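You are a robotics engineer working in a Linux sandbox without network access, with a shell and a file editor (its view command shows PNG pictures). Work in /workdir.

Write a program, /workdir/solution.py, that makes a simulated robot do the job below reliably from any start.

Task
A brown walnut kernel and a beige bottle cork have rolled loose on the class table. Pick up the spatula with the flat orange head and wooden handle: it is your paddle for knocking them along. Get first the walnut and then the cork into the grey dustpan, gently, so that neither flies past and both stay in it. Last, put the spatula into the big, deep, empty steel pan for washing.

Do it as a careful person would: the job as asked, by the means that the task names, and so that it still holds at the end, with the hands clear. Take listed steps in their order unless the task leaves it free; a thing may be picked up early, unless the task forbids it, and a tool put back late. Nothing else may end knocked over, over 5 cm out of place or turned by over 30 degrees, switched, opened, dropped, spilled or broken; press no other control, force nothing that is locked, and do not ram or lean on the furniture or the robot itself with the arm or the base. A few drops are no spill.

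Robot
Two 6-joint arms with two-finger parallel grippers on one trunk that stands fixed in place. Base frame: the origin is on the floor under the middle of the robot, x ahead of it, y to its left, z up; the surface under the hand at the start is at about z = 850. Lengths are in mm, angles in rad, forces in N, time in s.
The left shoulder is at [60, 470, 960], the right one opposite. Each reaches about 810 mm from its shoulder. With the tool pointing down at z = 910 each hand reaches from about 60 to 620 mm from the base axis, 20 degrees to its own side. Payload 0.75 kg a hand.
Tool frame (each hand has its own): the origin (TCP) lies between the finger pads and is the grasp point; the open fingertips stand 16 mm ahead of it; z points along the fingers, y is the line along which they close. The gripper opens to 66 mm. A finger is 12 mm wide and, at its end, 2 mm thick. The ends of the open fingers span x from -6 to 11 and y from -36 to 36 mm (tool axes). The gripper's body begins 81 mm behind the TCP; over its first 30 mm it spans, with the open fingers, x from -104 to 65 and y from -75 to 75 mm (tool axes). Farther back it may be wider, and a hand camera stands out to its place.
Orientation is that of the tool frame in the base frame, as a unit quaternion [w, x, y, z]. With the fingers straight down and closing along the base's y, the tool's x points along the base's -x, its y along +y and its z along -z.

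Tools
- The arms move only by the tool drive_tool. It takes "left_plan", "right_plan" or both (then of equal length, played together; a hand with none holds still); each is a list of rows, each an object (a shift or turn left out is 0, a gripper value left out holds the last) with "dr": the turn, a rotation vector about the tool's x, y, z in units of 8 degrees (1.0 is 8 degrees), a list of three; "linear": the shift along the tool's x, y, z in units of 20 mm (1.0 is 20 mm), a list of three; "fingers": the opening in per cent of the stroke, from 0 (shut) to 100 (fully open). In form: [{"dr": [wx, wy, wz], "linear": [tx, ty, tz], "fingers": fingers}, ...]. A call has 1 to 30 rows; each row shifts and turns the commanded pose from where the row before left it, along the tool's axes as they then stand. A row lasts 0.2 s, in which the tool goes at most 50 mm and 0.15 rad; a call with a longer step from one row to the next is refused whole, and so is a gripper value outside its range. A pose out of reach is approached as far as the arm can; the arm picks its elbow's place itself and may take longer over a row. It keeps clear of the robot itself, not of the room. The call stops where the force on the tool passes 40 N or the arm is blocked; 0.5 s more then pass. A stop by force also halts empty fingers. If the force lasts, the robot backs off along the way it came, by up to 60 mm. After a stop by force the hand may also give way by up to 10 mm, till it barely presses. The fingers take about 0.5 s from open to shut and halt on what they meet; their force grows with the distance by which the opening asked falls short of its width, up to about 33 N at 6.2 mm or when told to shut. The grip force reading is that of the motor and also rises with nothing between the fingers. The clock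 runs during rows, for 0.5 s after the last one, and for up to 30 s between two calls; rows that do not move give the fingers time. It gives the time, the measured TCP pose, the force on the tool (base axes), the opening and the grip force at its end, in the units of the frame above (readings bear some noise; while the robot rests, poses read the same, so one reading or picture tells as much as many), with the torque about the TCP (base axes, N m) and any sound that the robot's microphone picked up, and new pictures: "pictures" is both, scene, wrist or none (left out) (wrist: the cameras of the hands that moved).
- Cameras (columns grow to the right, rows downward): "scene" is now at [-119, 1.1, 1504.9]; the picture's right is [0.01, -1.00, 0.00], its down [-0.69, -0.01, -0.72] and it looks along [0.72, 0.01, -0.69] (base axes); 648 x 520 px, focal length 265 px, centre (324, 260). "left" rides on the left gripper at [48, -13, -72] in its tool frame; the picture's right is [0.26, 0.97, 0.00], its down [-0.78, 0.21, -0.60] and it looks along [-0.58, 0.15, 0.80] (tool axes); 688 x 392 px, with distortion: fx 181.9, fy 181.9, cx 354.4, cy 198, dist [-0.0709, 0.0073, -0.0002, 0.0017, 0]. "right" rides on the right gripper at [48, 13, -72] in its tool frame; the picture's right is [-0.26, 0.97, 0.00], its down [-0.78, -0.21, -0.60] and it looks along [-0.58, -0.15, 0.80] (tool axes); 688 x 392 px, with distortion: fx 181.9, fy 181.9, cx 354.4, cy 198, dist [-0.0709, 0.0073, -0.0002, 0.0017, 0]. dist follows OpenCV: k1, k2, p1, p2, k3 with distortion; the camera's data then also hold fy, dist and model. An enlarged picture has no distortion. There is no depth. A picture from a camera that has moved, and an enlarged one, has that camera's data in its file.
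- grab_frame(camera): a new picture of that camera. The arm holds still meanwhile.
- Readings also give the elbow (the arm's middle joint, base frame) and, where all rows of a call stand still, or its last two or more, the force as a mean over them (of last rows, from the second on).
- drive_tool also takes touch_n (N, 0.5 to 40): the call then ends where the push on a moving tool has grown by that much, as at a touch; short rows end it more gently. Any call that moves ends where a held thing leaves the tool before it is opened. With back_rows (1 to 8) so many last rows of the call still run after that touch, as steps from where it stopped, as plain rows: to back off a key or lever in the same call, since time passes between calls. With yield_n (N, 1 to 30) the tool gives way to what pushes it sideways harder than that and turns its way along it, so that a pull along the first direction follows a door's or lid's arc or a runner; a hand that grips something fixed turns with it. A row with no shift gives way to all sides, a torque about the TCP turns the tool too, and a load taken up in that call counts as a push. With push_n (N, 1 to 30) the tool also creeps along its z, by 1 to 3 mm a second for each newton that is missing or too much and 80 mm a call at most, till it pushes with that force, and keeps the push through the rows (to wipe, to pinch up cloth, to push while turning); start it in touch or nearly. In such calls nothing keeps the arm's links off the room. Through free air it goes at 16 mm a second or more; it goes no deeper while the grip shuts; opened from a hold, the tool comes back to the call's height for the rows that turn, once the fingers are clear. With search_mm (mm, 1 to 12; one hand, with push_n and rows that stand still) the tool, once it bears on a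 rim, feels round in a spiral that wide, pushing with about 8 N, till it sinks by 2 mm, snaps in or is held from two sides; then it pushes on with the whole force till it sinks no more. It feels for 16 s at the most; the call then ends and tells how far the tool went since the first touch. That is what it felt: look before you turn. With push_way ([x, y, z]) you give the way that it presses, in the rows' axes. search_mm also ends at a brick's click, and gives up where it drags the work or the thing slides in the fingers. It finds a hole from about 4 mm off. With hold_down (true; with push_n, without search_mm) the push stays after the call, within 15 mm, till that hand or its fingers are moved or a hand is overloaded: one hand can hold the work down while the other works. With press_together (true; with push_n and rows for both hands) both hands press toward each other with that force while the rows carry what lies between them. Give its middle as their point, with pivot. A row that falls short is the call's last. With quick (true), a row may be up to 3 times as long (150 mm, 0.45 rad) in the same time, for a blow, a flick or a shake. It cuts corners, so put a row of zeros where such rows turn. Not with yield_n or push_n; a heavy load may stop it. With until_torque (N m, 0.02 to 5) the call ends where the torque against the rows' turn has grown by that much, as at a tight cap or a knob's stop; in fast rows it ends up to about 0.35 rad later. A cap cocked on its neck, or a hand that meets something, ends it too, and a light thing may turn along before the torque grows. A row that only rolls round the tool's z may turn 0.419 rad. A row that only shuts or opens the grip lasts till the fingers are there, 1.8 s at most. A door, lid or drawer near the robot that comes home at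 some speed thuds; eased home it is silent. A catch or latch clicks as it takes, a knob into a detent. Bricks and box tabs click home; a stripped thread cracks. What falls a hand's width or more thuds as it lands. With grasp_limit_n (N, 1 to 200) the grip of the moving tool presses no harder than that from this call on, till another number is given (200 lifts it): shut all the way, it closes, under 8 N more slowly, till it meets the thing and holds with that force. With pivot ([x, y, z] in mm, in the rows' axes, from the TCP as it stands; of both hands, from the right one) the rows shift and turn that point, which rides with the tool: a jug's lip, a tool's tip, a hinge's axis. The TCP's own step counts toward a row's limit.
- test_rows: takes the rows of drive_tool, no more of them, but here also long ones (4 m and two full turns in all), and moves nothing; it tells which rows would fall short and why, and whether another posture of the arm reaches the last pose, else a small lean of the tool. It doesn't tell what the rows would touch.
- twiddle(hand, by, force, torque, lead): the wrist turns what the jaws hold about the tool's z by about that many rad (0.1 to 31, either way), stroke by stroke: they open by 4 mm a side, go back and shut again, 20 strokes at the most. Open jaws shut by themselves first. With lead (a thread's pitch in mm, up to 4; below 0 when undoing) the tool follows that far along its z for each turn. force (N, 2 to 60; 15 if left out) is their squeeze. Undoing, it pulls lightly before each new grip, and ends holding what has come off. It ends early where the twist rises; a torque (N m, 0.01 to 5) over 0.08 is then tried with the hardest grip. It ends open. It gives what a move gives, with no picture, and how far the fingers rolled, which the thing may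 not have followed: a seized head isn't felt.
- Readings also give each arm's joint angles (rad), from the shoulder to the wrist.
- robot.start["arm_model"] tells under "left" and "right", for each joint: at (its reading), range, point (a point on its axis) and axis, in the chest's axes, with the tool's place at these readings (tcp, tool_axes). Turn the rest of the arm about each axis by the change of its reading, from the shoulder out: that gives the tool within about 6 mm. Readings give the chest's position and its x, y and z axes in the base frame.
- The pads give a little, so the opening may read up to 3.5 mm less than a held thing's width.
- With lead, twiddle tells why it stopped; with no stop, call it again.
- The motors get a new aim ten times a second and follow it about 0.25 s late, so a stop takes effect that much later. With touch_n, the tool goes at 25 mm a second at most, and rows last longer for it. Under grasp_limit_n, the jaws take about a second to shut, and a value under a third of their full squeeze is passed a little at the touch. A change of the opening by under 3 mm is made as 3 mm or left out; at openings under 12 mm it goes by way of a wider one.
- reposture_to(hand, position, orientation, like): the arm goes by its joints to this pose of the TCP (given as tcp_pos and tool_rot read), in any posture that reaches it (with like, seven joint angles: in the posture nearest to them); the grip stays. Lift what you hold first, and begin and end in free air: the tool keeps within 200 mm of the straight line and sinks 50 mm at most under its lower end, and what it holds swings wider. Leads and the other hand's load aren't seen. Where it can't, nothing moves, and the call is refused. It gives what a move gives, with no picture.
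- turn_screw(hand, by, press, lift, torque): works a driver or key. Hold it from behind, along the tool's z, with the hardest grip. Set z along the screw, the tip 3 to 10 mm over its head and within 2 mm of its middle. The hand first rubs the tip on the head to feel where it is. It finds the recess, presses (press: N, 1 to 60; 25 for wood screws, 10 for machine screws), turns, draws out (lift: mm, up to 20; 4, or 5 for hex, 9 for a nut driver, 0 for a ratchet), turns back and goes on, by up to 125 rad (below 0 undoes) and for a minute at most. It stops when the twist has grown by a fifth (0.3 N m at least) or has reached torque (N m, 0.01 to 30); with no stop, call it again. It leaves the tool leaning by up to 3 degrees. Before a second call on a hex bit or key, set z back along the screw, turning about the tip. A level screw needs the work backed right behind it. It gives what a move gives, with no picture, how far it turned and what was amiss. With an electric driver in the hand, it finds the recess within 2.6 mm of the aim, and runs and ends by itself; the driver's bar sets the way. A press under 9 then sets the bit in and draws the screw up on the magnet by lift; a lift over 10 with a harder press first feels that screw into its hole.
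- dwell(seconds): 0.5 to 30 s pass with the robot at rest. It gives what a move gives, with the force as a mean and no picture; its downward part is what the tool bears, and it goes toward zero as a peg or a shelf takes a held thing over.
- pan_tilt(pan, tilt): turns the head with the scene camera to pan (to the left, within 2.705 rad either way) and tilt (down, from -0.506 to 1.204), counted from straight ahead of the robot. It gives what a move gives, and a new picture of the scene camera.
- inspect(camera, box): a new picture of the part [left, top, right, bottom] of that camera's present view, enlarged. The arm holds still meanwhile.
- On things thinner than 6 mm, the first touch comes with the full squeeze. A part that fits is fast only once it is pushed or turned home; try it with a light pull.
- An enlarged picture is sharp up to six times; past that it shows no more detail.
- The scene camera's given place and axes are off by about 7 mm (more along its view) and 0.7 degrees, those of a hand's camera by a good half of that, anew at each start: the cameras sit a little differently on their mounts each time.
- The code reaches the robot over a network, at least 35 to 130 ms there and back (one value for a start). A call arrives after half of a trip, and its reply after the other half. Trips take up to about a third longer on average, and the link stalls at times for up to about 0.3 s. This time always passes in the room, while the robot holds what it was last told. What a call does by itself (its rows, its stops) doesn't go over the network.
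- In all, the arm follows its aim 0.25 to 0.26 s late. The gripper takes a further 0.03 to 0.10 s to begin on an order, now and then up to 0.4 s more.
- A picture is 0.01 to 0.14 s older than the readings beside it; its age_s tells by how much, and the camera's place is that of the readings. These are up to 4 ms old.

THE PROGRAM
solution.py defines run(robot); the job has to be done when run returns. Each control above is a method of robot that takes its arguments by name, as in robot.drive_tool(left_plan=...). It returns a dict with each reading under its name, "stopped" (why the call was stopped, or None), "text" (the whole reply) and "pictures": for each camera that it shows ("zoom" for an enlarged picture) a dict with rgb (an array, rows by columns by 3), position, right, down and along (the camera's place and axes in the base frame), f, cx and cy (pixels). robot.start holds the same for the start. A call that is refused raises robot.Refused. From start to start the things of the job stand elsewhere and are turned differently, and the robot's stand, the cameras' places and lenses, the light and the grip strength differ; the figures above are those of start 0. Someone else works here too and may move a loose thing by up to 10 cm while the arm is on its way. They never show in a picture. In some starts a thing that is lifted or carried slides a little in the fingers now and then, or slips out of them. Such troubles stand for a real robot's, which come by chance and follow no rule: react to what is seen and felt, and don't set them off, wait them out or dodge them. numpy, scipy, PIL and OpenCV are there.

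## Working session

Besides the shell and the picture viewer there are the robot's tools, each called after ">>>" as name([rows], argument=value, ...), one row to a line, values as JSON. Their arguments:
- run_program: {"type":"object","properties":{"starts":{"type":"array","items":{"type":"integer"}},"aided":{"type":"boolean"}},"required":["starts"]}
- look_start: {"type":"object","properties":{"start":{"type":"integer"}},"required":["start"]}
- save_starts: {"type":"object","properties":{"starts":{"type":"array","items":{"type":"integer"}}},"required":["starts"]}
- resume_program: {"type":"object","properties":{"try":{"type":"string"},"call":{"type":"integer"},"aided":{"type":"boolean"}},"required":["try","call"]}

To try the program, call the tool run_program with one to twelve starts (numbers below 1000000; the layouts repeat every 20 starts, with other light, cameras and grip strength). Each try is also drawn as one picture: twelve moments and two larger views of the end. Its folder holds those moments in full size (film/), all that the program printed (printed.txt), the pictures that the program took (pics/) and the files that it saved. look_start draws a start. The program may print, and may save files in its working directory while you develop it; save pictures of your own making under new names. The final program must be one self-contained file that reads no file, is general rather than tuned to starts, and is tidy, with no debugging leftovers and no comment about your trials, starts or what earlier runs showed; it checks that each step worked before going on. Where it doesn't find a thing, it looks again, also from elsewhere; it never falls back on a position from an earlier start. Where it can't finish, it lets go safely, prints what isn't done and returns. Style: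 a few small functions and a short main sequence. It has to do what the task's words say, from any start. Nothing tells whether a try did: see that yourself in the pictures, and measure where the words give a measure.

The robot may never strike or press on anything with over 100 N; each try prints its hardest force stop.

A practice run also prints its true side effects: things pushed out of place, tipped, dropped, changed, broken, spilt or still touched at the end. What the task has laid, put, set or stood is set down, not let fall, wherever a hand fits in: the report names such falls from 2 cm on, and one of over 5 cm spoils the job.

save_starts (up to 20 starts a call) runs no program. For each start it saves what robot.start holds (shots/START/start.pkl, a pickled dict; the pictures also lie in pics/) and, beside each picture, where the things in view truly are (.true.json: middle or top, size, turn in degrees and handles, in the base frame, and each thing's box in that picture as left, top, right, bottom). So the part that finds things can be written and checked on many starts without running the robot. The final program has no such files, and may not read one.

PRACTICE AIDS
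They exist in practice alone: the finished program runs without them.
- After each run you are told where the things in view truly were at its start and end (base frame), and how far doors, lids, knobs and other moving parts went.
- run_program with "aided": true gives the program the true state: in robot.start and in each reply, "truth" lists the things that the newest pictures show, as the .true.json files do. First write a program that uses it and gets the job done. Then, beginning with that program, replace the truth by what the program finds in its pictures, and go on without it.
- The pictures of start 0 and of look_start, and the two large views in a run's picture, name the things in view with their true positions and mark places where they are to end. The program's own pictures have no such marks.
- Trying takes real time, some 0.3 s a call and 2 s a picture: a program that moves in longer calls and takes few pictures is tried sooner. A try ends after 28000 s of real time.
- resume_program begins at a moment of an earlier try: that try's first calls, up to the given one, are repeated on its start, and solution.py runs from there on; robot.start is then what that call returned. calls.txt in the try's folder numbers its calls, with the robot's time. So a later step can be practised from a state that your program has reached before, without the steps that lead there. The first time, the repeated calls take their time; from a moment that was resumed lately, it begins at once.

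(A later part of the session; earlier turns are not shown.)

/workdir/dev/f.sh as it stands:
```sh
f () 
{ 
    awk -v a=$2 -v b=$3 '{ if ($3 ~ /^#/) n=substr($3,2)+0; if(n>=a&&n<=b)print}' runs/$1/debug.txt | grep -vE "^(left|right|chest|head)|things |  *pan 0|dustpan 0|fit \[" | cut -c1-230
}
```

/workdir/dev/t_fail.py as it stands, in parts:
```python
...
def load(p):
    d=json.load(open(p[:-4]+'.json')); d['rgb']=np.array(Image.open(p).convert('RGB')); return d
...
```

>>> run_program(starts=[302,321,323,325,327,328,329,333], aided=true)

```text
start 302: the program ran to its end; ended at 626 s after 395 calls; force stops 1, the hardest at 40 N; side effects: none; picture: runs/024_start302/film.png
truly, at the start (base frame, mm): dough spatula middle [298.0, -167.0, 856.0], turned 93.0 degrees; walnut kernel middle [412.0, 136.0, 855.0], turned -169.0 degrees; dustpan middle [538.0, 290.0, 883.0], turned 180.0 degrees; bottle cork middle [482.0, 121.0, 865.0], turned -91.0 degrees; deep steel pan middle [565.0, -310.0, 901.0], turned -79.0 degrees; baking mat middle [500.0, 53.0, 851.0], its own corners [[250.0, 398.0, 851.0], [250.0, -292.0, 851.0], [749.0, -290.0, 851.0], [750.0, 398.0, 851.0]], 100% lying open
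truly, at the end (base frame, mm): dough spatula middle [560.0, -314.0, 860.0], turned 70.0 degrees; walnut kernel middle [475.0, 214.0, 860.0], turned -118.0 degrees; dustpan middle [548.0, 291.0, 883.0], turned -177.0 degrees; bottle cork middle [486.0, 256.0, 867.0], turned -83.0 degrees; deep steel pan middle [564.0, -311.0, 901.0], turned -78.0 degrees; lidded tub lid middle [520.0, -700.0, 916.0], turned -180.0 degrees; lidded tub middle [520.0, -700.0, 884.0], turned -180.0 degrees; baking mat middle [505.0, -655.0, 851.0], its own corners [[255.0, -315.0, 851.0], [255.0, -995.0, 851.0], [755.0, -995.0, 851.0], [755.0, -315.0, 851.0]], 100% lying open; lidded tub lid middle [530.0, 780.0, 916.0], turned -177.0 degrees; lidded tub middle [530.0, 780.0, 884.0], turned -177.0 degrees; baking mat middle [515.0, 813.0, 851.0], its own corners [[269.0, 1170.0, 851.0], [262.0, 460.0, 851.0], [762.0, 456.0, 851.0], [769.0, 1165.0, 851.0]], 100% lying open; baking spit middle [805.0, 707.0, 882.0], turned -90.0 degrees

start 321: the program ran to its end; ended at 657 s after 404 calls; force stops 0; side effects: none; picture: runs/024_start321/film.png
truly, at the start (base frame, mm): dough spatula middle [341.0, -27.0, 856.0], turned -175.0 degrees; walnut kernel middle [359.0, 110.0, 855.0], turned -174.0 degrees; dustpan middle [537.0, 290.0, 883.0], turned 180.0 degrees; bottle cork middle [450.0, 80.0, 865.0], turned -180.0 degrees; deep steel pan middle [500.0, -250.0, 901.0], turned -90.0 degrees; baking mat middle [500.0, 53.0, 851.0], its own corners [[250.0, 398.0, 851.0], [250.0, -292.0, 851.0], [750.0, -292.0, 851.0], [750.0, 398.0, 851.0]], 100% lying open
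truly, at the end (base frame, mm): dough spatula middle [496.0, -244.0, 860.0], turned -59.0 degrees; walnut kernel middle [481.0, 224.0, 861.0], turned -117.0 degrees; dustpan middle [548.0, 297.0, 883.0], turned -178.0 degrees; bottle cork middle [481.0, 258.0, 867.0], turned 54.0 degrees; deep steel pan middle [500.0, -250.0, 901.0], turned -90.0 degrees; lidded tub lid middle [520.0, -700.0, 916.0], turned -180.0 degrees; lidded tub middle [520.0, -700.0, 884.0], turned -180.0 degrees; baking mat middle [505.0, -655.0, 851.0], its own corners [[255.0, -315.0, 851.0], [255.0, -995.0, 851.0], [755.0, -995.0, 851.0], [755.0, -315.0, 851.0]], 100% lying open; lidded tub lid middle [530.0, 780.0, 916.0], turned -177.0 degrees; lidded tub middle [530.0, 780.0, 884.0], turned -177.0 degrees; baking mat middle [515.0, 813.0, 851.0], its own corners [[269.0, 1170.0, 851.0], [262.0, 460.0, 851.0], [762.0, 456.0, 851.0], [769.0, 1165.0, 851.0]], 100% lying open; baking spit middle [805.0, 707.0, 882.0], turned -90.0 degrees

start 323: the program ran to its end; ended at 649 s after 418 calls; force stops 0; side effects: none; picture: runs/024_start323/film.png
truly, at the start (base frame, mm): dough spatula middle [302.0, -182.0, 856.0], turned -96.0 degrees; walnut kernel middle [339.0, 77.0, 856.0], turned 165.0 degrees; dustpan middle [587.0, 190.0, 883.0], turned 180.0 degrees; bottle cork middle [456.0, 5.0, 865.0], turned 75.0 degrees; deep steel pan middle [522.0, -263.0, 901.0], turned -157.0 degrees; baking mat middle [550.0, -47.0, 851.0], its own corners [[300.0, 298.0, 851.0], [300.0, -392.0, 851.0], [800.0, -392.0, 851.0], [800.0, 298.0, 851.0]], 100% lying open
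truly, at the end (base frame, mm): dough spatula middle [512.0, -257.0, 860.0], turned -9.0 degrees; walnut kernel middle [507.0, 137.0, 861.0], turned 81.0 degrees; dustpan middle [584.0, 186.0, 883.0], turned 178.0 degrees; bottle cork middle [515.0, 105.0, 867.0], turned 91.0 degrees; deep steel pan middle [519.0, -254.0, 901.0], turned -157.0 degrees; lidded tub lid middle [580.0, 680.0, 916.0], turned -177.0 degrees; lidded tub middle [580.0, 680.0, 884.0], turned -177.0 degrees; lidded tub lid middle [570.0, -800.0, 916.0], turned -180.0 degrees; baking mat middle [565.0, 713.0, 851.0], its own corners [[318.0, 1070.0, 851.0], [312.0, 360.0, 851.0], [812.0, 356.0, 851.0], [818.0, 1066.0, 851.0]], 100% lying open; baking mat middle [555.0, -755.0, 851.0], its own corners [[305.0, -415.0, 851.0], [305.0, -1095.0, 851.0], [805.0, -1095.0, 851.0], [805.0, -415.0, 851.0]], 100% lying open; lidded tub middle [570.0, -800.0, 884.0], turned -180.0 degrees

start 325: the program ran to its end; ended at 1049 s after 561 calls; force stops 0; side effects: pan was pushed out of place; dough spatula is still touched; picture: runs/024_start325/film.png
truly, at the start (base frame, mm): dough spatula middle [406.0, -46.0, 856.0], turned 0.0 degrees; walnut kernel middle [417.0, 34.0, 855.0], turned 156.0 degrees; dustpan middle [607.0, 274.0, 883.0], turned -1.0 degrees; bottle cork middle [529.0, 40.0, 865.0], turned 131.0 degrees; deep steel pan middle [648.0, -330.0, 901.0], turned -167.0 degrees; baking mat middle [600.0, 53.0, 851.0], its own corners [[350.0, 398.0, 851.0], [350.0, -292.0, 851.0], [850.0, -292.0, 851.0], [850.0, 398.0, 851.0]], 100% lying open
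truly, at the end (base frame, mm): dough spatula middle [484.0, -650.0, 1134.0], turned -97.0 degrees; dustpan middle [600.0, 265.0, 883.0], turned -1.0 degrees; bottle cork middle [645.0, 316.0, 866.0], turned -72.0 degrees; deep steel pan middle [689.0, -425.0, 901.0], turned -141.0 degrees; lidded tub lid middle [620.0, -700.0, 916.0], turned -180.0 degrees; lidded tub middle [620.0, -700.0, 884.0], turned -180.0 degrees; baking mat middle [605.0, -655.0, 851.0], its own corners [[355.0, -315.0, 851.0], [355.0, -995.0, 851.0], [855.0, -995.0, 851.0], [854.0, -315.0, 851.0]], 100% lying open; lidded tub lid middle [630.0, 780.0, 916.0], turned -177.0 degrees; lidded tub middle [630.0, 780.0, 884.0], turned -177.0 degrees; baking mat middle [615.0, 813.0, 851.0], its own corners [[368.0, 1170.0, 851.0], [362.0, 460.0, 851.0], [862.0, 456.0, 851.0], [868.0, 1166.0, 851.0]], 100% lying open
Not done: the spatula into the steel pan (the spatula isn't where it was)

start 327: the program ran to its end; ended at 686 s after 419 calls; force stops 0; side effects: mat was pushed out of place; picture: runs/024_start327/film.png
truly, at the start (base frame, mm): dough spatula middle [329.0, -95.0, 856.0], turned -53.0 degrees; walnut kernel middle [453.0, 108.0, 856.0], turned 132.0 degrees; dustpan middle [453.0, 289.0, 883.0], turned 172.0 degrees; bottle cork middle [606.0, 75.0, 865.0], turned 85.0 degrees; deep steel pan middle [588.0, -302.0, 901.0], turned 124.0 degrees; baking mat middle [550.0, 53.0, 851.0], its own corners [[300.0, 398.0, 851.0], [300.0, -292.0, 851.0], [800.0, -292.0, 851.0], [800.0, 398.0, 851.0]], 100% lying open
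truly, at the end (base frame, mm): dough spatula middle [585.0, -310.0, 860.0], turned 94.0 degrees; walnut kernel middle [375.0, 202.0, 861.0], turned 127.0 degrees; dustpan middle [454.0, 283.0, 883.0], turned 176.0 degrees; bottle cork middle [384.0, 256.0, 867.0], turned 85.0 degrees; deep steel pan middle [588.0, -302.0, 901.0], turned 124.0 degrees; lidded tub lid middle [570.0, -700.0, 916.0], turned -180.0 degrees; lidded tub middle [570.0, -700.0, 884.0], turned -180.0 degrees; baking mat middle [554.0, -655.0, 851.0], its own corners [[304.0, -320.0, 851.0], [305.0, -995.0, 851.0], [805.0, -995.0, 851.0], [803.0, -315.0, 851.0]], 100% lying open; lidded tub lid middle [580.0, 780.0, 916.0], turned -177.0 degrees; lidded tub middle [580.0, 780.0, 884.0], turned -177.0 degrees; baking mat middle [565.0, 813.0, 851.0], its own corners [[319.0, 1170.0, 851.0], [312.0, 460.0, 851.0], [812.0, 456.0, 851.0], [819.0, 1165.0, 851.0]], 100% lying open

start 328: the program ran to its end; ended at 620 s after 390 calls; force stops 0; side effects: none; picture: runs/024_start328/film.png
truly, at the start (base frame, mm): dough spatula middle [484.0, -30.0, 856.0], turned 152.0 degrees; walnut kernel middle [567.0, 173.0, 856.0], turned -123.0 degrees; dustpan middle [533.0, 352.0, 883.0], turned -1.0 degrees; bottle cork middle [558.0, 80.0, 865.0], turned 28.0 degrees; deep steel pan middle [654.0, -313.0, 901.0], turned 177.0 degrees
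truly, at the end (base frame, mm): dough spatula middle [552.0, 137.0, 856.0], turned 0.0 degrees; walnut kernel middle [584.0, 287.0, 861.0], turned 129.0 degrees; dustpan middle [533.0, 346.0, 883.0], turned 0.0 degrees; bottle cork middle [605.0, 289.0, 867.0], turned -162.0 degrees; deep steel pan middle [654.0, -313.0, 901.0], turned 177.0 degrees; lidded tub lid middle [670.0, -650.0, 916.0], turned -180.0 degrees; lidded tub middle [670.0, -650.0, 884.0], turned -180.0 degrees; baking mat middle [655.0, -605.0, 851.0], its own corners [[405.0, -265.0, 851.0], [405.0, -945.0, 851.0], [905.0, -945.0, 851.0], [905.0, -265.0, 851.0]], 100% lying open; lidded tub lid middle [680.0, 830.0, 916.0], turned -177.0 degrees; lidded tub middle [680.0, 830.0, 884.0], turned -177.0 degrees
Not done: the dustpan back in its place; the spatula into the steel pan (there is no way to pass the spatula to the other hand)

start 329: the program ran to its end; ended at 227 s after 88 calls; force stops 0; side effects: none; picture: runs/024_start329/film.png
truly, at the start (base frame, mm): dough spatula middle [342.0, -80.0, 856.0], turned -85.0 degrees; walnut kernel middle [338.0, 161.0, 855.0], turned -19.0 degrees; dustpan middle [547.0, 357.0, 883.0], turned -179.0 degrees; bottle cork middle [330.0, 75.0, 865.0], turned 96.0 degrees; deep steel pan middle [523.0, -311.0, 901.0], turned -97.0 degrees; baking mat middle [500.0, 103.0, 851.0], its own corners [[250.0, 448.0, 851.0], [250.0, -242.0, 851.0], [750.0, -242.0, 851.0], [750.0, 448.0, 851.0]], 100% lying open
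truly, at the end (base frame, mm): dough spatula middle [342.0, -34.0, 871.0], turned -82.0 degrees; walnut kernel middle [339.0, 161.0, 855.0], turned -18.0 degrees; dustpan middle [547.0, 357.0, 883.0], turned -179.0 degrees; bottle cork middle [330.0, 75.0, 865.0], turned 96.0 degrees; deep steel pan middle [523.0, -311.0, 901.0], turned -97.0 degrees; lidded tub lid middle [520.0, -650.0, 916.0], turned -180.0 degrees; lidded tub middle [520.0, -650.0, 884.0], turned -180.0 degrees; baking mat middle [505.0, -605.0, 851.0], its own corners [[255.0, -265.0, 851.0], [255.0, -945.0, 851.0], [755.0, -945.0, 851.0], [755.0, -265.0, 851.0]], 100% lying open; lidded tub lid middle [530.0, 830.0, 916.0], turned -177.0 degrees; lidded tub middle [530.0, 830.0, 884.0], turned -177.0 degrees; baking mat middle [515.0, 863.0, 851.0], its own corners [[269.0, 1220.0, 851.0], [262.0, 510.0, 851.0], [762.0, 506.0, 851.0], [769.0, 1215.0, 851.0]], 100% lying open; baking spit middle [805.0, 757.0, 882.0], turned -90.0 degrees
Not done: the walnut into the dustpan; the cork into the dustpan; the dustpan back in its place; the spatula into the steel pan (the spatula isn't where it was)

start 333: the program ran to its end; ended at 847 s after 490 calls; force stops 0; side effects: none; picture: runs/024_start333/film.png
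truly, at the start (base frame, mm): dough spatula middle [300.0, -92.0, 856.0], turned 161.0 degrees; walnut kernel middle [352.0, 33.0, 855.0], turned -2.0 degrees; dustpan middle [492.0, 225.0, 883.0], turned 8.0 degrees; bottle cork middle [399.0, 22.0, 865.0], turned 64.0 degrees; deep steel pan middle [432.0, -359.0, 901.0], turned 147.0 degrees; baking mat middle [500.0, 3.0, 851.0], its own corners [[250.0, 348.0, 851.0], [250.0, -342.0, 851.0], [750.0, -342.0, 851.0], [750.0, 348.0, 851.0]], 100% lying open
truly, at the end (base frame, mm): dough spatula middle [429.0, -362.0, 860.0], turned -2.0 degrees; walnut kernel middle [569.0, 167.0, 860.0], turned 83.0 degrees; dustpan middle [491.0, 221.0, 883.0], turned 9.0 degrees; bottle cork middle [587.0, 132.0, 867.0], turned -20.0 degrees; deep steel pan middle [432.0, -359.0, 901.0], turned 147.0 degrees; lidded tub lid middle [520.0, -750.0, 916.0], turned -180.0 degrees; lidded tub lid middle [530.0, 730.0, 916.0], turned -177.0 degrees; baking mat middle [505.0, -705.0, 851.0], its own corners [[256.0, -365.0, 851.0], [255.0, -1044.0, 851.0], [755.0, -1045.0, 851.0], [755.0, -365.0, 851.0]], 100% lying open; lidded tub middle [520.0, -750.0, 884.0], turned -180.0 degrees; lidded tub middle [530.0, 730.0, 884.0], turned -177.0 degrees; baking mat middle [515.0, 763.0, 851.0], its own corners [[268.0, 1120.0, 851.0], [262.0, 410.0, 851.0], [762.0, 406.0, 851.0], [768.0, 1116.0, 851.0]], 100% lying open; baking spit middle [805.0, 658.0, 882.0], turned -90.0 degrees
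```

```bash
cd /workdir; for s in 329 328 327 325; do echo; echo == $s; dev/brief.sh 024_start$s; done
```

```text
== 329

#5 D547 357 y-179 
#25 D547 357 y-179 s0 [527 831] gripped STOP clock: 107.4 TROUBLE the left arm was stopped 
#45 D547 357 y-179 s0 [531 831] gripped STOP clock: 140.8 TROUBLE the left arm was stopped 
#61 D547 357 y-179 s0 [531] TROUBLE the spatula isn't where it was 
#68 D547 357 y-179 s0 [530] TROUBLE the spatula isn't where it was 
#75 D547 357 y-179 s0 [531] TROUBLE the spatula isn't where it was 
#81 D547 357 y-179 s0 [530] TROUBLE the spatula isn't where it was 
#88 D547 357 y-179 END real 508

== 328

#5 D533 352 y-1 
#25 D533 352 y-1 s0 [1911 2374] s40 [1183 1553] s80 [ 757 1109] handle slid 
#40 D455 351 y-1 s0 [ 806 1080] relay 0.21 gripped release 
#72 D456 348 y0 s0 [ 828 1157] gripped a70/191 
#89 D456 348 y0 Pw(547,143>9,4 L147 d- g0) a71/191 
#118 D455 348 y0 Pw(694,195>-4,9 L80 d- g0) a71/191 
#139 D455 348 y1 Pw(684,282>-10,-0 L143 d-53 g0) a71/191 
#185 D454 348 y1 Pc(557,50>-0,10 L83 d- g0) a72/191 
#208 D454 348 y1 Pc(526,135>9,4 L170 d- g0) a71/191 
#236 D454 348 y1 Pc(706,192>-4,9 L58 d- g0) a71/191 
#259 D454 348 y1 Pc(703,278>-10,-0 L163 d-73 g0) flick (619 247 19 y34 t40) a72/191 
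#288 D448 350 y-2 Pc(647,242>-9,5 L125 d-29 g0) a72/191 
#331 D447 350 y-2 TROUBLE the cork wasn't found a72/191 
#350 D447 350 y-2 TROUBLE there is no way to pass the spatula to the other hand a72/191 
#356 D447 350 y-2 TROUBLE there is no way to pass the spatula to the other hand a71/191 
#359 D447 350 y-2 TROUBLE there is no way to pass the spatula to the other hand a71/191 
#362 D447 350 y-2 TROUBLE there is no way to pass the spatula to the other hand a71/191 
#365 D447 350 y-2 relay 0.86 release 
#377 D447 350 y-2 handle slid END real 2044

== 327

#5 D453 289 y172 
#25 D453 289 y172 s0 [2131 2458] s40 [1950 2448] s80 [1053 1537] s120 [ 742 1163] handle slid 
#42 D571 272 y172 s0 [ 741 1159] s40 [ 677 1095] gripped a71/193 
#54 D571 272 y172 Pw(480,108>-10,1 L123 d- g0) a70/192 
#79 D572 272 y172 Pw(327,94>1,10 L113 d- g0) a70/192 
#103 D572 272 y172 Pw(322,232>10,-1 L153 d-64 g0) flick (468 199 12 y127 t170) a70/192 
#145 D583 276 33 y176 Pw(437,215>10,-1 L53 d35 g0) a71/193 
#172 D592 282 y179 Pw(472,214>10,-0 L33 d57 g0) a70/193 
#199 D593 287 y-180 Pc(636,78>-10,-0 L143 d- g0) a69/193 
#228 D594 287 y-180 Pc(505,62>-9,4 L125 d- g0) a69/193 
#254 D593 286 y180 Pc(375,96>-0,10 L133 d- g0) a70/193 
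#277 D593 284 y178 Pc(329,252>10,-0 L173 d-85 g0) flick (431 250 19 y124 t53) a70/193 
#309 D600 285 y180 Pc(401,254>10,-0 L113 d-22 g0) a70/193 
#352 D598 279 y177 relay 0.96 release 
#365 D598 279 y177 handle slid 
#385 D452 284 y176 gripped a90/192 
#403 D453 283 y176 release 
#419 D454 283 y176 END real 2230

== 325

#5 D607 274 y-1 
#25 D607 274 y-1 
#36 D607 274 y-1 s0 [2713 2481] s40 [2707 2509] s80 [2643 2220] s120 [2385 2181] s160 [1219 1157] s200 [1046 955] handle slid 
#58 D408 272 y-2 s0 [1065 935] gripped a66/193 
#70 D408 272 y-2 Pw(381,18>9,4 L170 d- g0) a64/198 
#98 D408 272 y-2 Pw(524,86>10,-1 L103 d- g0) a58/200 
#125 D408 272 y-2 Pw(657,60>-4,9 L102 d- g0) a55/201 
#146 D408 272 y-2 Pw(634,177>-10,1 L143 d-54 g0) a45/203 
#192 D406 273 y-3 Pc(522,1>1,10 L73 d- g0) TROUBLE the left arm can't reach that far a38/206 
#199 D406 273 y-3 s0 [1021] relay 0.95 release 
#214 D407 270 y-2 s0 [1101] gripped STOP clock: 436.0 TROUBLE the left arm was stopped 
#231 D407 268 y-2 s0 [1081] relay 0.23 gripped release 
#251 D406 268 y-2 s0 [1091] gripped a70/192 
#263 D406 268 y-2 Pc(411,93>10,-1 L103 d- g0) a60/199 
#288 D406 267 y-3 Pc(497,83>10,-1 L133 d- g0) a50/200 
#315 D406 267 y-3 Pc(664,75>-6,8 L27 d- g0) a50/200 
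#335 D405 266 y-4 Pc(651,85>-4,9 L125 d- g0) a55/209 
#359 D405 267 y-4 Pc(628,229>-10,1 L143 d-49 g0) a52/215 
#405 D404 267 y-4 relay 0.95 release 
#423 D404 268 y-4 handle slid 
#442 D601 265 y-1 gripped 
#459 D600 265 y-1 relay 0.78 TROUBLE the spatula isn't where it was 
#481 D600 265 y-1 TROUBLE there is no way to pass the spatula to the other hand 
#499 D600 265 y-1 TROUBLE there is no way to pass the spatula to the other hand 
#517 D600 265 y-1 relay 0.78 TROUBLE the spatula isn't where it was 
#539 D600 265 y-1 relay 0.78 TROUBLE the spatula isn't where it was 
#561 D600 265 y-1 END real 3267
```

View /workdir/runs/024_start329/film.png

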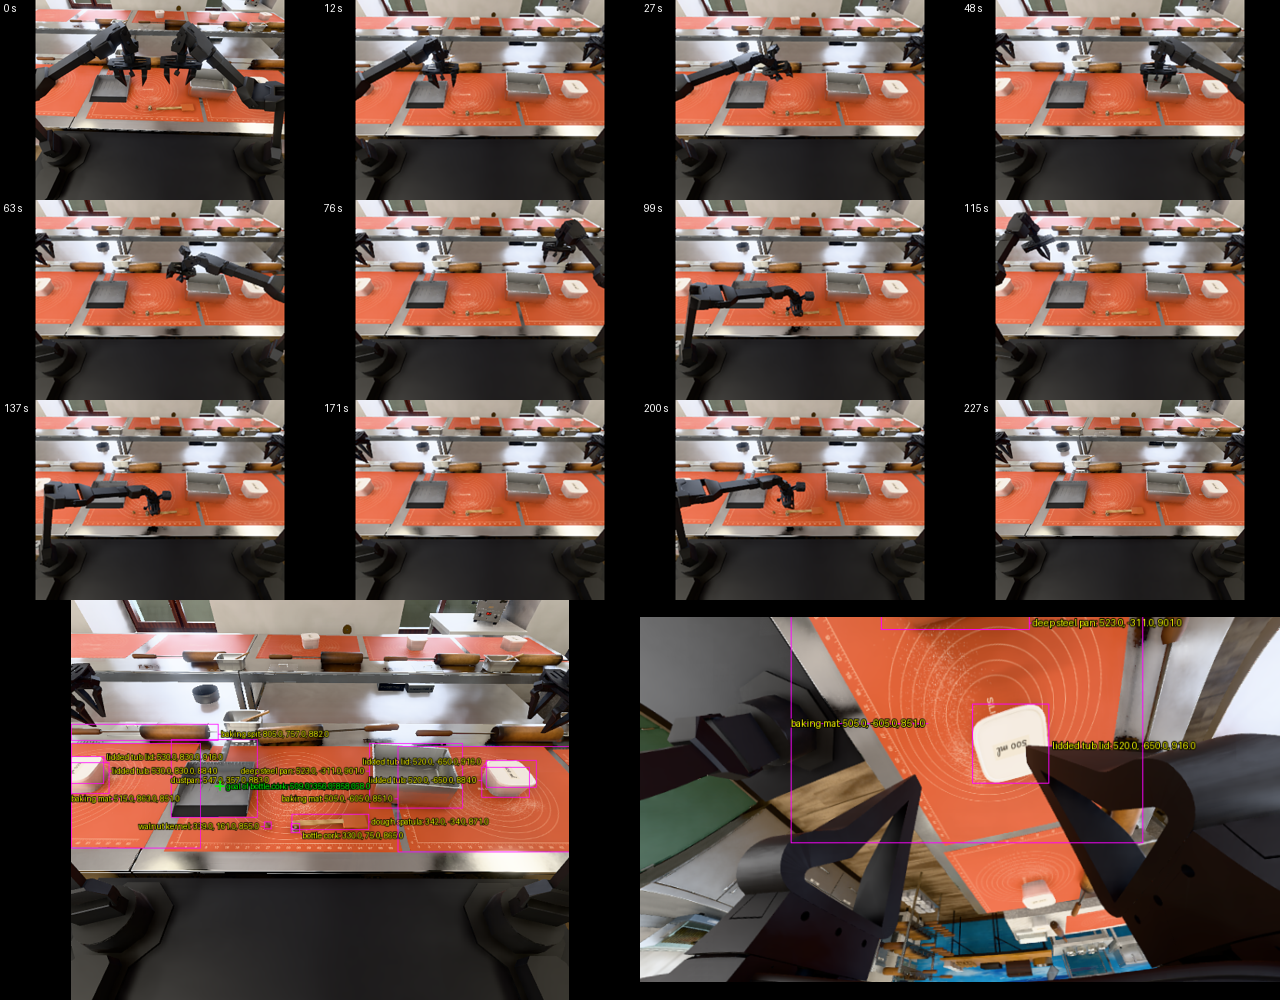

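```bash
cd /workdir && . dev/f.sh; f 024_start329 25 70 | cut -c1-200; echo; f 024_start328 331 360 | grep -v bared| cut -c1-200; grep -E "things" runs/024_start328/debug.txt | tail -22 | cut -c1-150 | head -12
```

```text
 188   80 #25 SCENE dp [549.8 350.3] 1 (547 357 32 y-179 t0) pan [ 522.5 -309.4] 83 (523 -311 50 y-97 t0) sp (array([343.4, -82.1]), -85) (342 -80 5 y-85 t0)
 188   80 #25        walnut [340.4 156.2] in dp [ -40.  -191.9] (338 161 4 y-19 t23) cork [331.   71.8] in dp [ -50.3 -276.2] (330 75 14 y96 t0)
 193   80 #25 shift 0 [527. 831.]
 193   80 #25 travel left [ 57.  31.  74.  10.  59. -35.] 0.26
 219   95 #28 sight left 70 79 1.5
 221   95 #29 bared [0.0, 0.0, 0.0, 0.0]
 221   95 #29 take 1.0 0.0 [-1.   0.8  0. ] 0.98
 247  104 #38 gripped 14.8 33.7 [0.8 0.7 0.8]
 252  105 #39 travel left [-14.  16.  50.   0. 114.  76.] 0.53
 256  107 #40 STOP clock: 107.4
stopped in row 4 (left hand): the held thing left the tool; the commanded pose is now the measured one
 257  108 #41 TROUBLE the left arm was stopped
 257  108 #41 travel left [-14.  16.  50.   0. 114.  76.] 0.26
 273  118 #45 SCENE dp [550.1 351.1] 1 (547 357 32 y-179 t0) pan [ 522.6 -308.7] -97 (523 -311 50 y-97 t0) sp (array([344.6, -67. ]), -85) (343 -66 5 y-85 t0)
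 273  118 #45        walnut [341.2 157. ] in dp [ -39.2 -192.1] (339 161 4 y-18 t23) cork [331.1  72.7] in dp [ -50.1 -276.4] (330 75 14 y96 t0)
 276  118 #45 shift 0 [531. 831.]
 276  118 #45 travel left [ 56.  28.  78.  10.  58. -36.] 0.27
 289  130 #47 sight left 76 82 0.5
 291  130 #48 bared [0.0, 0.0, 0.0, 0.0]
 291  130 #48 take 1.0 0.0 [-0.5  0.7  0. ] 0.51
 303  137 #54 gripped 14.8 32.7 [0.4 1.4 0.3]
 308  139 #55 travel left [-14.  16.  50.   0. 114.  76.] 0.52
 313  141 #56 STOP clock: 140.8
stopped in row 6 (left hand): the held thing left the tool; the commanded pose is now the measured one
 314  142 #57 TROUBLE the left arm was stopped
 314  142 #57 travel left [-14.  16.  50.   0. 114.  76.] 0.24
 334  151 #61 SCENE dp [550.1 351.2] 1 (547 357 32 y-179 t0) pan [ 522.7 -308.8] -97 (523 -311 50 y-97 t0) sp (array([355.4, -35.8]), -88) (342 -34 20 y-82 t8)
 334  151 #61        walnut [341.4 157.1] in dp [ -39.  -192.2] (339 161 4 y-18 t23) cork None (330 75 14 y96 t0)
 335  151 #61 shift 0 [531.]
 335  151 #61 travel left [ 52.  25.  83.  12.  57. -44.] 0.27
 353  162 #63 sight left 72 76 0.1
 356  162 #64 bared [0.0, 0.0, 0.0]
 356  162 #64 take 1.0 0.0 [6.6 2.6 0. ] 18.56
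 356  162 #64 TROUBLE the spatula isn't where it was
 356  162 #64 travel left [-14.  16.  50.   0. 114.  76.] 0.27
 376  170 #68 SCENE dp [550.1 351.1] 1 (547 357 32 y-179 t0) pan [ 522.7 -308.9] -97 (523 -311 50 y-97 t0) sp (array([355.4, -36.1]), -88) (342 -34 20 y-82 t8)
 376  170 #68        walnut [341.3 156.8] in dp [ -39.2 -192.3] (339 161 4 y-18 t23) cork None (330 75 14 y96 t0)
 378  170 #68 shift 0 [530.]
 378  170 #68 travel left [ 52.  25.  83.  12.  57. -44.] 0.27
 400  181 #70 sight left 69 74 1.0

1747  515 #331 SCENE dp [446.9 350.3] 178 (447 350 32 y-2 t0) pan [ 647.9 -310.5] 177 (654 -313 50 y177 t0) sp None (456 636 272 y93 t15)
1747  515 #331        walnut None (495 288 10 y128 t38) cork None (517 289 16 y-164 t97)
1747  515 #331 travel left [ 20.  15.  65.   0. 100.  20.] 0.14
1764  523 #333 sight left 164 166 2.7
1764  523 #333 travel left [ 45.  15.  65.   0. 100.  45.] 0.1
1772  526 #335 sight left 94 106 1.2
1772  526 #335 travel left [ 15.  10.  70.   0. 100. 105.] 0.13
1784  532 #337 sight left 22 22 0.5
1785  532 #337 travel left [-14.  16.  50.   0. 114.  76.] 0.12
1792  536 #339 travel right [ 20.  15.  65.   0. 100.  20.] 0.14
1805  542 #341 sight right 153 167 3.7
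1805  542 #341 travel right [ 45.  15.  65.   0. 100.  45.] 0.09
1813  545 #343 sight right 83 95 1.1
1813  545 #343 travel right [ 15.  10.  70.   0. 100. 105.] 0.12
1826  550 #345 sight right 34 38 2.4
1826  550 #345 travel right [-14.  16.  50.   0. 114.  76.] 0.12
1837  554 #347 TROUBLE the cork wasn't found
1839  554 #348 seat fit -2.22 [ 0.9 -0.2  1.2] 0.02 match 1.0
1839  554 #348 seat angle 72.2 pad [-190.9    0.2    1.2] gap 14.8
1844  554 #350 SCENE dp [446.8 350.2] 178 (447 350 32 y-2 t0) pan [ 648.2 -311.4] 176 (654 -313 50 y177 t0) sp None (457 638 274 y93 t15)
1844  554 #350        walnut None (495 288 10 y128 t38) cork None (517 289 16 y-164 t97)
1844  554 #350 travel left [ 20.  15.  65.   0. 100.  20.] 0.14
1864  562 #352 sight left 166 168 1.3
1864  562 #352 travel left [-14.  16.  50.   0. 114.  76.] 0.14
1880  568 #353 TROUBLE there is no way to pass the spatula to the other hand
1882  568 #354 seat fit -2.12 [ 0.9 -0.4  1.5] -0.04 match 1.0
1882  568 #354 seat angle 72.1 pad [-190.9    0.4    0.9] gap 14.8
1887  568 #356 SCENE dp [446.8 350.2] 178 (447 350 32 y-2 t0) pan [ 648.2 -311.3] 176 (654 -313 50 y177 t0) sp None (458 635 269 y92 t16)
1887  568 #356        walnut None (495 288 10 y128 t38) cork None (517 289 16 y-164 t97)
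1887  568 #356 TROUBLE there is no way to pass the spatula to the other hand
1893  568 #357 seat fit -0.99 [ 0.8 -0.4  1.4] 0.04 match 1.0
1893  568 #357 seat angle 71.0 pad [-190.8    0.4    1.1] gap 14.8
1898  568 #359 SCENE dp [446.7 350.3] 178 (447 350 32 y-2 t0) pan [ 648.3 -311.4] 177 (654 -313 50 y177 t0) sp None (458 635 270 y92 t16)
1898  568 #359        walnut None (495 288 10 y128 t38) cork None (517 289 16 y-164 t97)
1898  568 #359 TROUBLE there is no way to pass the spatula to the other hand
1903  568 #360 seat fit -0.98 [ 0.8 -0.4  1.4] 0.05 match 1.0
1903  568 #360 seat angle 71.0 pad [-190.8    0.4    1. ] gap 14.8
 766  276 #139 things cork 1.76 1.03 [11.2 49.9 73. ] 0.18 0.01 [561.2  83. ] 1.08
 766  276 #139 things walnut 1.36 0.93 [17.8 68.1 69.3] 0.09 0.02 [650.2 281.6] 1.29
 973  327 #185 things walnut 1.62 1.34 [18.2 66.3 65.2] 0.12 0.0 [523.7 285. ] 1.11
 973  327 #185 things cork 1.85 1.02 [11.3 50.1 72.7] 0.17 0.01 [561.2  82.9] 1.08
1098  358 #208 things walnut 1.59 1.34 [18.  66.3 65.5] 0.12 0.0 [523.7 285.1] 1.11
1098  358 #208 things cork 1.97 0.99 [11.5 49.8 70.5] 0.17 0.0 [558.8 150.6] 1.09
1298  403 #236 things walnut 1.7 1.34 [18.5 66.8 65.8] 0.12 0.0 [523.3 285.2] 1.11
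1298  403 #236 things cork 2.55 1.02 [11.9 52.3 66.7] 0.16 0.01 [697.  222.4] 1.33
1420  433 #259 things walnut 1.67 1.35 [18.3 66.6 65.8] 0.12 0.0 [523.1 285.4] 1.11
1420  433 #259 things cork 2.53 1.01 [12.1 51.6 66.3] 0.17 0.02 [676.8 260.7] 1.32
1573  472 #288 things walnut 1.58 1.34 [17.9 65.3 67. ] 0.13 0.0 [513.2 283.9] 1.09
1573  472 #288 things cork 1.86 1.05 [10.8 41.2 68.5] 0.27 0.01 [615.2 242.7] 1.22
```

```bash
cd /workdir && . dev/f.sh; f 024_start325 440 490 | grep -v bared| cut -c1-200; python3 - <<'E'
import pickle,numpy as np
L=pickle.load(open('/workdir/runs/024_start327/log.pkl','rb'))
for t,k in L:
    if t=='scene': print(k['n'],k['s']['near'],k['s']['far'],{a:b for a,b in k['T']['baking mat'].items() if a in('centre','corners','own_corners','outline')} )
print(k['T']['baking mat'])
E
```

```text
2476  764 #442 SCENE dp [601.  253.5] 178 (601 265 32 y-1 t0) pan [ 635.8 -341.7] -168 (648 -331 50 y-167 t0) sp (array([ 464.6, -107.3]), -58) (470 -102 5 y-57 t0)
2476  764 #442        walnut [677.8 173. ] in dp [91.4 77.1] (678 184 10 y76 t168) cork [643.7 304.5] in dp [131.  -52.8] (645 316 15 y-72 t96)
2476  764 #442 travel right [ 50.  47.  42.  -4.  93. 105.] 0.2
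2492  771 #444 sight right 8 39 10.5
2498  771 #445 take 1.0 0.0 [0.3 2.9 0. ] 5.97
2516  781 #454 gripped 0.0 17.6 [ 0.2  2.8 -4.1]
2524  783 #456 travel right [-14.  16.  50.   0. 114.  76.] 0.21
2539  788 #459 SCENE dp [600.5 253.2] 177 (600 265 32 y-1 t0) pan [ 676.4 -438.1] 37 (689 -425 50 y-141 t0) sp None (480 -653 283 y-95 t28)
2539  788 #459        walnut [676.8 172.8] in dp [91.7 76.9] (677 184 10 y76 t168) cork [643.3 304.3] in dp [131.1 -53. ] (645 316 15 y-72 t96)
2539  788 #459 pan ease [0.  0.6 0.  0. ]
2539  788 #459 travel right [  4.  45.  32.  -4. 106.  -5.] 0.17
2551  794 #461 sight right 16 24 15.1
2552  794 #461 in pan None
2552  794 #461 travel left [ 20.  15.  65.   0. 100.  20.] 0.14
2564  801 #463 sight left 192 202 1.6
2565  801 #463 travel left [ 45.  15.  65.   0. 100.  45.] 0.09
2573  805 #465 sight left 185 200 0.5
2574  805 #465 travel left [ 15.  10.  70.   0. 100. 105.] 0.12
2587  811 #467 sight left 42 46 0.1
2588  811 #467 travel left [-14.  16.  50.   0. 114.  76.] 0.12
2598  815 #469 sight left 32 35 0.1
2598  815 #469 travel right [-14.  16.  50.   0. 114.  76.] 0.18
2609  820 #470 travel right [ 20.  15.  65.   0. 100.  20.] 0.14
2624  826 #472 sight right 59 94 26.9
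2624  826 #472 travel right [ 45.  15.  65.   0. 100.  45.] 0.09
2634  830 #474 sight right 52 62 3.0
2634  830 #474 travel right [-14.  16.  50.   0. 114.  76.] 0.16
2643  835 #475 relay 0.78
2643  835 #475 travel right [ 41.  44.  53. -27.  66.  53.] 0.19
2655  840 #478 take 0.61 0.0 [-17.5  -7.3   0. ] 29.04
2655  840 #478 TROUBLE the spatula isn't where it was
2656  840 #478 travel right [-14.  16.  50.   0. 114.  76.] 0.21
2668  846 #481 SCENE dp [597.6 248.5] 177 (600 265 32 y-1 t0) pan [ 667.  -444.3] 37 (689 -425 50 y-141 t0) sp None (482 -650 280 y-96 t28)
2668  846 #481        walnut [673.3 167.2] in dp [91.5 77.1] (677 184 10 y76 t168) cork [640.8 299.1] in dp [131.1 -52.9] (645 316 15 y-72 t96)
2668  846 #481 pan ease [0. 1. 0. 0.]
2668  846 #481 travel right [  3.  41.  38.  -2. 102.  -6.] 0.16
2680  852 #483 sight right 34 35 11.5
2680  852 #483 in pan None
2680  852 #483 travel left [ 20.  15.  65.   0. 100.  20.] 0.14
2696  858 #485 sight left 184 192 0.8
2697  858 #485 travel left [ 45.  15.  65.   0. 100.  45.] 0.09
2706  862 #487 sight left 184 198 0.1
2706  862 #487 travel left [ 15.  10.  70.   0. 100. 105.] 0.12
2723  868 #489 sight left 42 45 0.2
2723  868 #489 travel left [-14.  16.  50.   0. 114.  76.] 0.12
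5 304.0 812.0 {'centre': [565.0, 813.0, 851.0], 'corners': [[312.0, 460.0, 851.0], [812.0, 456.0, 851.0], [819.0, 1165.0, 851.0], [319.0, 1170.0, 851.0]], 'own_corners': [[319.0, 1170.0, 851.0], [312.0, 460.0, 851.0], [812.0, 456.0, 851.0], [819.0, 1165.0, 851.0]]}
25 298.0 796.0 {'centre': [565.0, 813.0, 851.0], 'corners': [[312.0, 460.0, 851.0], [812.0, 456.0, 851.0], [819.0, 1165.0, 851.0], [319.0, 1170.0, 851.0]], 'own_corners': [[319.0, 1170.0, 851.0], [312.0, 460.0, 851.0], [812.0, 456.0, 851.0], [819.0, 1165.0, 851.0]]}
42 300.0 796.0 {'centre': [565.0, 813.0, 851.0], 'corners': [[312.0, 460.0, 851.0], [812.0, 456.0, 851.0], [819.0, 1165.0, 851.0], [319.0, 1170.0, 851.0]], 'own_corners': [[319.0, 1170.0, 851.0], [312.0, 460.0, 851.0], [812.0, 456.0, 851.0], [819.0, 1165.0, 851.0]]}
54 300.0 796.0 {'centre': [565.0, 813.0, 851.0], 'corners': [[312.0, 460.0, 851.0], [812.0, 456.0, 851.0], [819.0, 1165.0, 851.0], [319.0, 1170.0, 851.0]], 'own_corners': [[319.0, 1170.0, 851.0], [312.0, 460.0, 851.0], [812.0, 456.0, 851.0], [819.0, 1165.0, 851.0]]}
79 300.0 798.0 {'centre': [565.0, 813.0, 851.0], 'corners': [[312.0, 460.0, 851.0], [812.0, 456.0, 851.0], [819.0, 1165.0, 851.0], [319.0, 1170.0, 851.0]], 'own_corners': [[319.0, 1170.0, 851.0], [312.0, 460.0, 851.0], [812.0, 456.0, 851.0], [819.0, 1165.0, 851.0]]}
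103 300.0 798.0 {'centre': [565.0, 813.0, 851.0], 'corners': [[312.0, 460.0, 851.0], [812.0, 456.0, 851.0], [819.0, 1165.0, 851.0], [319.0, 1170.0, 851.0]], 'own_corners': [[319.0, 1170.0, 851.0], [312.0, 460.0, 851.0], [812.0, 456.0, 851.0], [819.0, 1165.0, 851.0]]}
145 300.0 798.0 {'centre': [565.0, 813.0, 851.0], 'corners': [[312.0, 460.0, 851.0], [812.0, 456.0, 851.0], [819.0, 1165.0, 851.0], [319.0, 1170.0, 851.0]], 'own_corners': [[319.0, 1170.0, 851.0], [312.0, 460.0, 851.0], [812.0, 456.0, 851.0], [819.0, 1165.0, 851.0]]}
172 300.0 798.0 {'centre': [565.0, 813.0, 851.0], 'corners': [[312.0, 460.0, 851.0], [812.0, 456.0, 851.0], [819.0, 1165.0, 851.0], [319.0, 1170.0, 851.0]], 'own_corners': [[319.0, 1170.0, 851.0], [312.0, 460.0, 851.0], [812.0, 456.0, 851.0], [819.0, 1165.0, 851.0]]}
199 300.0 800.0 {'centre': [565.0, 813.0, 851.0], 'corners': [[312.0, 460.0, 851.0], [812.0, 456.0, 851.0], [819.0, 1165.0, 851.0], [319.0, 1170.0, 851.0]], 'own_corners': [[319.0, 1170.0, 851.0], [312.0, 460.0, 851.0], [812.0, 456.0, 851.0], [819.0, 1165.0, 851.0]]}
228 302.0 800.0 {'centre': [565.0, 813.0, 851.0], 'corners': [[312.0, 460.0, 851.0], [812.0, 456.0, 851.0], [819.0, 1165.0, 851.0], [319.0, 1170.0, 851.0]], 'own_corners': [[319.0, 1170.0, 851.0], [312.0, 460.0, 851.0], [812.0, 456.0, 851.0], [819.0, 1165.0, 851.0]]}
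254 300.0 800.0 {'centre': [565.0, 813.0, 851.0], 'corners': [[312.0, 460.0, 851.0], [812.0, 456.0, 851.0], [819.0, 1165.0, 851.0], [319.0, 1170.0, 851.0]], 'own_corners': [[319.0, 1170.0, 851.0], [312.0, 460.0, 851.0], [812.0, 456.0, 851.0], [819.0, 1165.0, 851.0]]}
277 300.0 798.0 {'centre': [565.0, 813.0, 851.0], 'corners': [[312.0, 460.0, 851.0], [812.0, 456.0, 851.0], [819.0, 1165.0, 851.0], [319.0, 1170.0, 851.0]], 'own_corners': [[319.0, 1170.0, 851.0], [312.0, 460.0, 851.0], [812.0, 456.0, 851.0], [819.0, 1165.0, 851.0]]}
309 302.0 800.0 {'centre': [565.0, 813.0, 851.0], 'corners': [[312.0, 460.0, 851.0], [812.0, 456.0, 851.0], [819.0, 1165.0, 851.0], [319.0, 1170.0, 851.0]], 'own_corners': [[319.0, 1170.0, 851.0], [312.0, 460.0, 851.0], [812.0, 456.0, 851.0], [819.0, 1165.0, 851.0]]}
352 302.0 800.0 {'centre': [565.0, 813.0, 851.0], 'corners': [[312.0, 460.0, 851.0], [812.0, 456.0, 851.0], [819.0, 1165.0, 851.0], [319.0, 1170.0, 851.0]], 'own_corners': [[319.0, 1170.0, 851.0], [312.0, 460.0, 851.0], [812.0, 456.0, 851.0], [819.0, 1165.0, 851.0]]}
365 304.0 800.0 {'centre': [565.0, 813.0, 851.0], 'corners': [[312.0, 460.0, 851.0], [812.0, 456.0, 851.0], [819.0, 1165.0, 851.0], [319.0, 1170.0, 851.0]], 'own_corners': [[319.0, 1170.0, 851.0], [312.0, 460.0, 851.0], [812.0, 456.0, 851.0], [819.0, 1165.0, 851.0]]}
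385 172.0 768.0 {'centre': [565.0, 813.0, 851.0], 'corners': [[312.0, 460.0, 851.0], [812.0, 456.0, 851.0], [819.0, 1165.0, 851.0], [319.0, 1170.0, 851.0]], 'own_corners': [[319.0, 1170.0, 851.0], [312.0, 460.0, 851.0], [812.0, 456.0, 851.0], [819.0, 1165.0, 851.0]]}
403 172.0 768.0 {'centre': [565.0, 813.0, 851.0], 'corners': [[312.0, 460.0, 851.0], [812.0, 456.0, 851.0], [819.0, 1165.0, 851.0], [319.0, 1170.0, 851.0]], 'own_corners': [[319.0, 1170.0, 851.0], [312.0, 460.0, 851.0], [812.0, 456.0, 851.0], [819.0, 1165.0, 851.0]]}
419 170.0 766.0 {'centre': [565.0, 813.0, 851.0], 'corners': [[312.0, 460.0, 851.0], [812.0, 456.0, 851.0], [819.0, 1165.0, 851.0], [319.0, 1170.0, 851.0]], 'own_corners': [[319.0, 1170.0, 851.0], [312.0, 460.0, 851.0], [812.0, 456.0, 851.0], [819.0, 1165.0, 851.0]]}
{'name': 'baking mat', 'centre': [565.0, 813.0, 851.0], 'corners': [[312.0, 460.0, 851.0], [812.0, 456.0, 851.0], [819.0, 1165.0, 851.0], [319.0, 1170.0, 851.0]], 'top_z': 851.0, 'own_corners': [[319.0, 1170.0, 851.0], [312.0, 460.0, 851.0], [812.0, 456.0, 851.0], [819.0, 1165.0, 851.0]], 'lies_open': 1.0}
```

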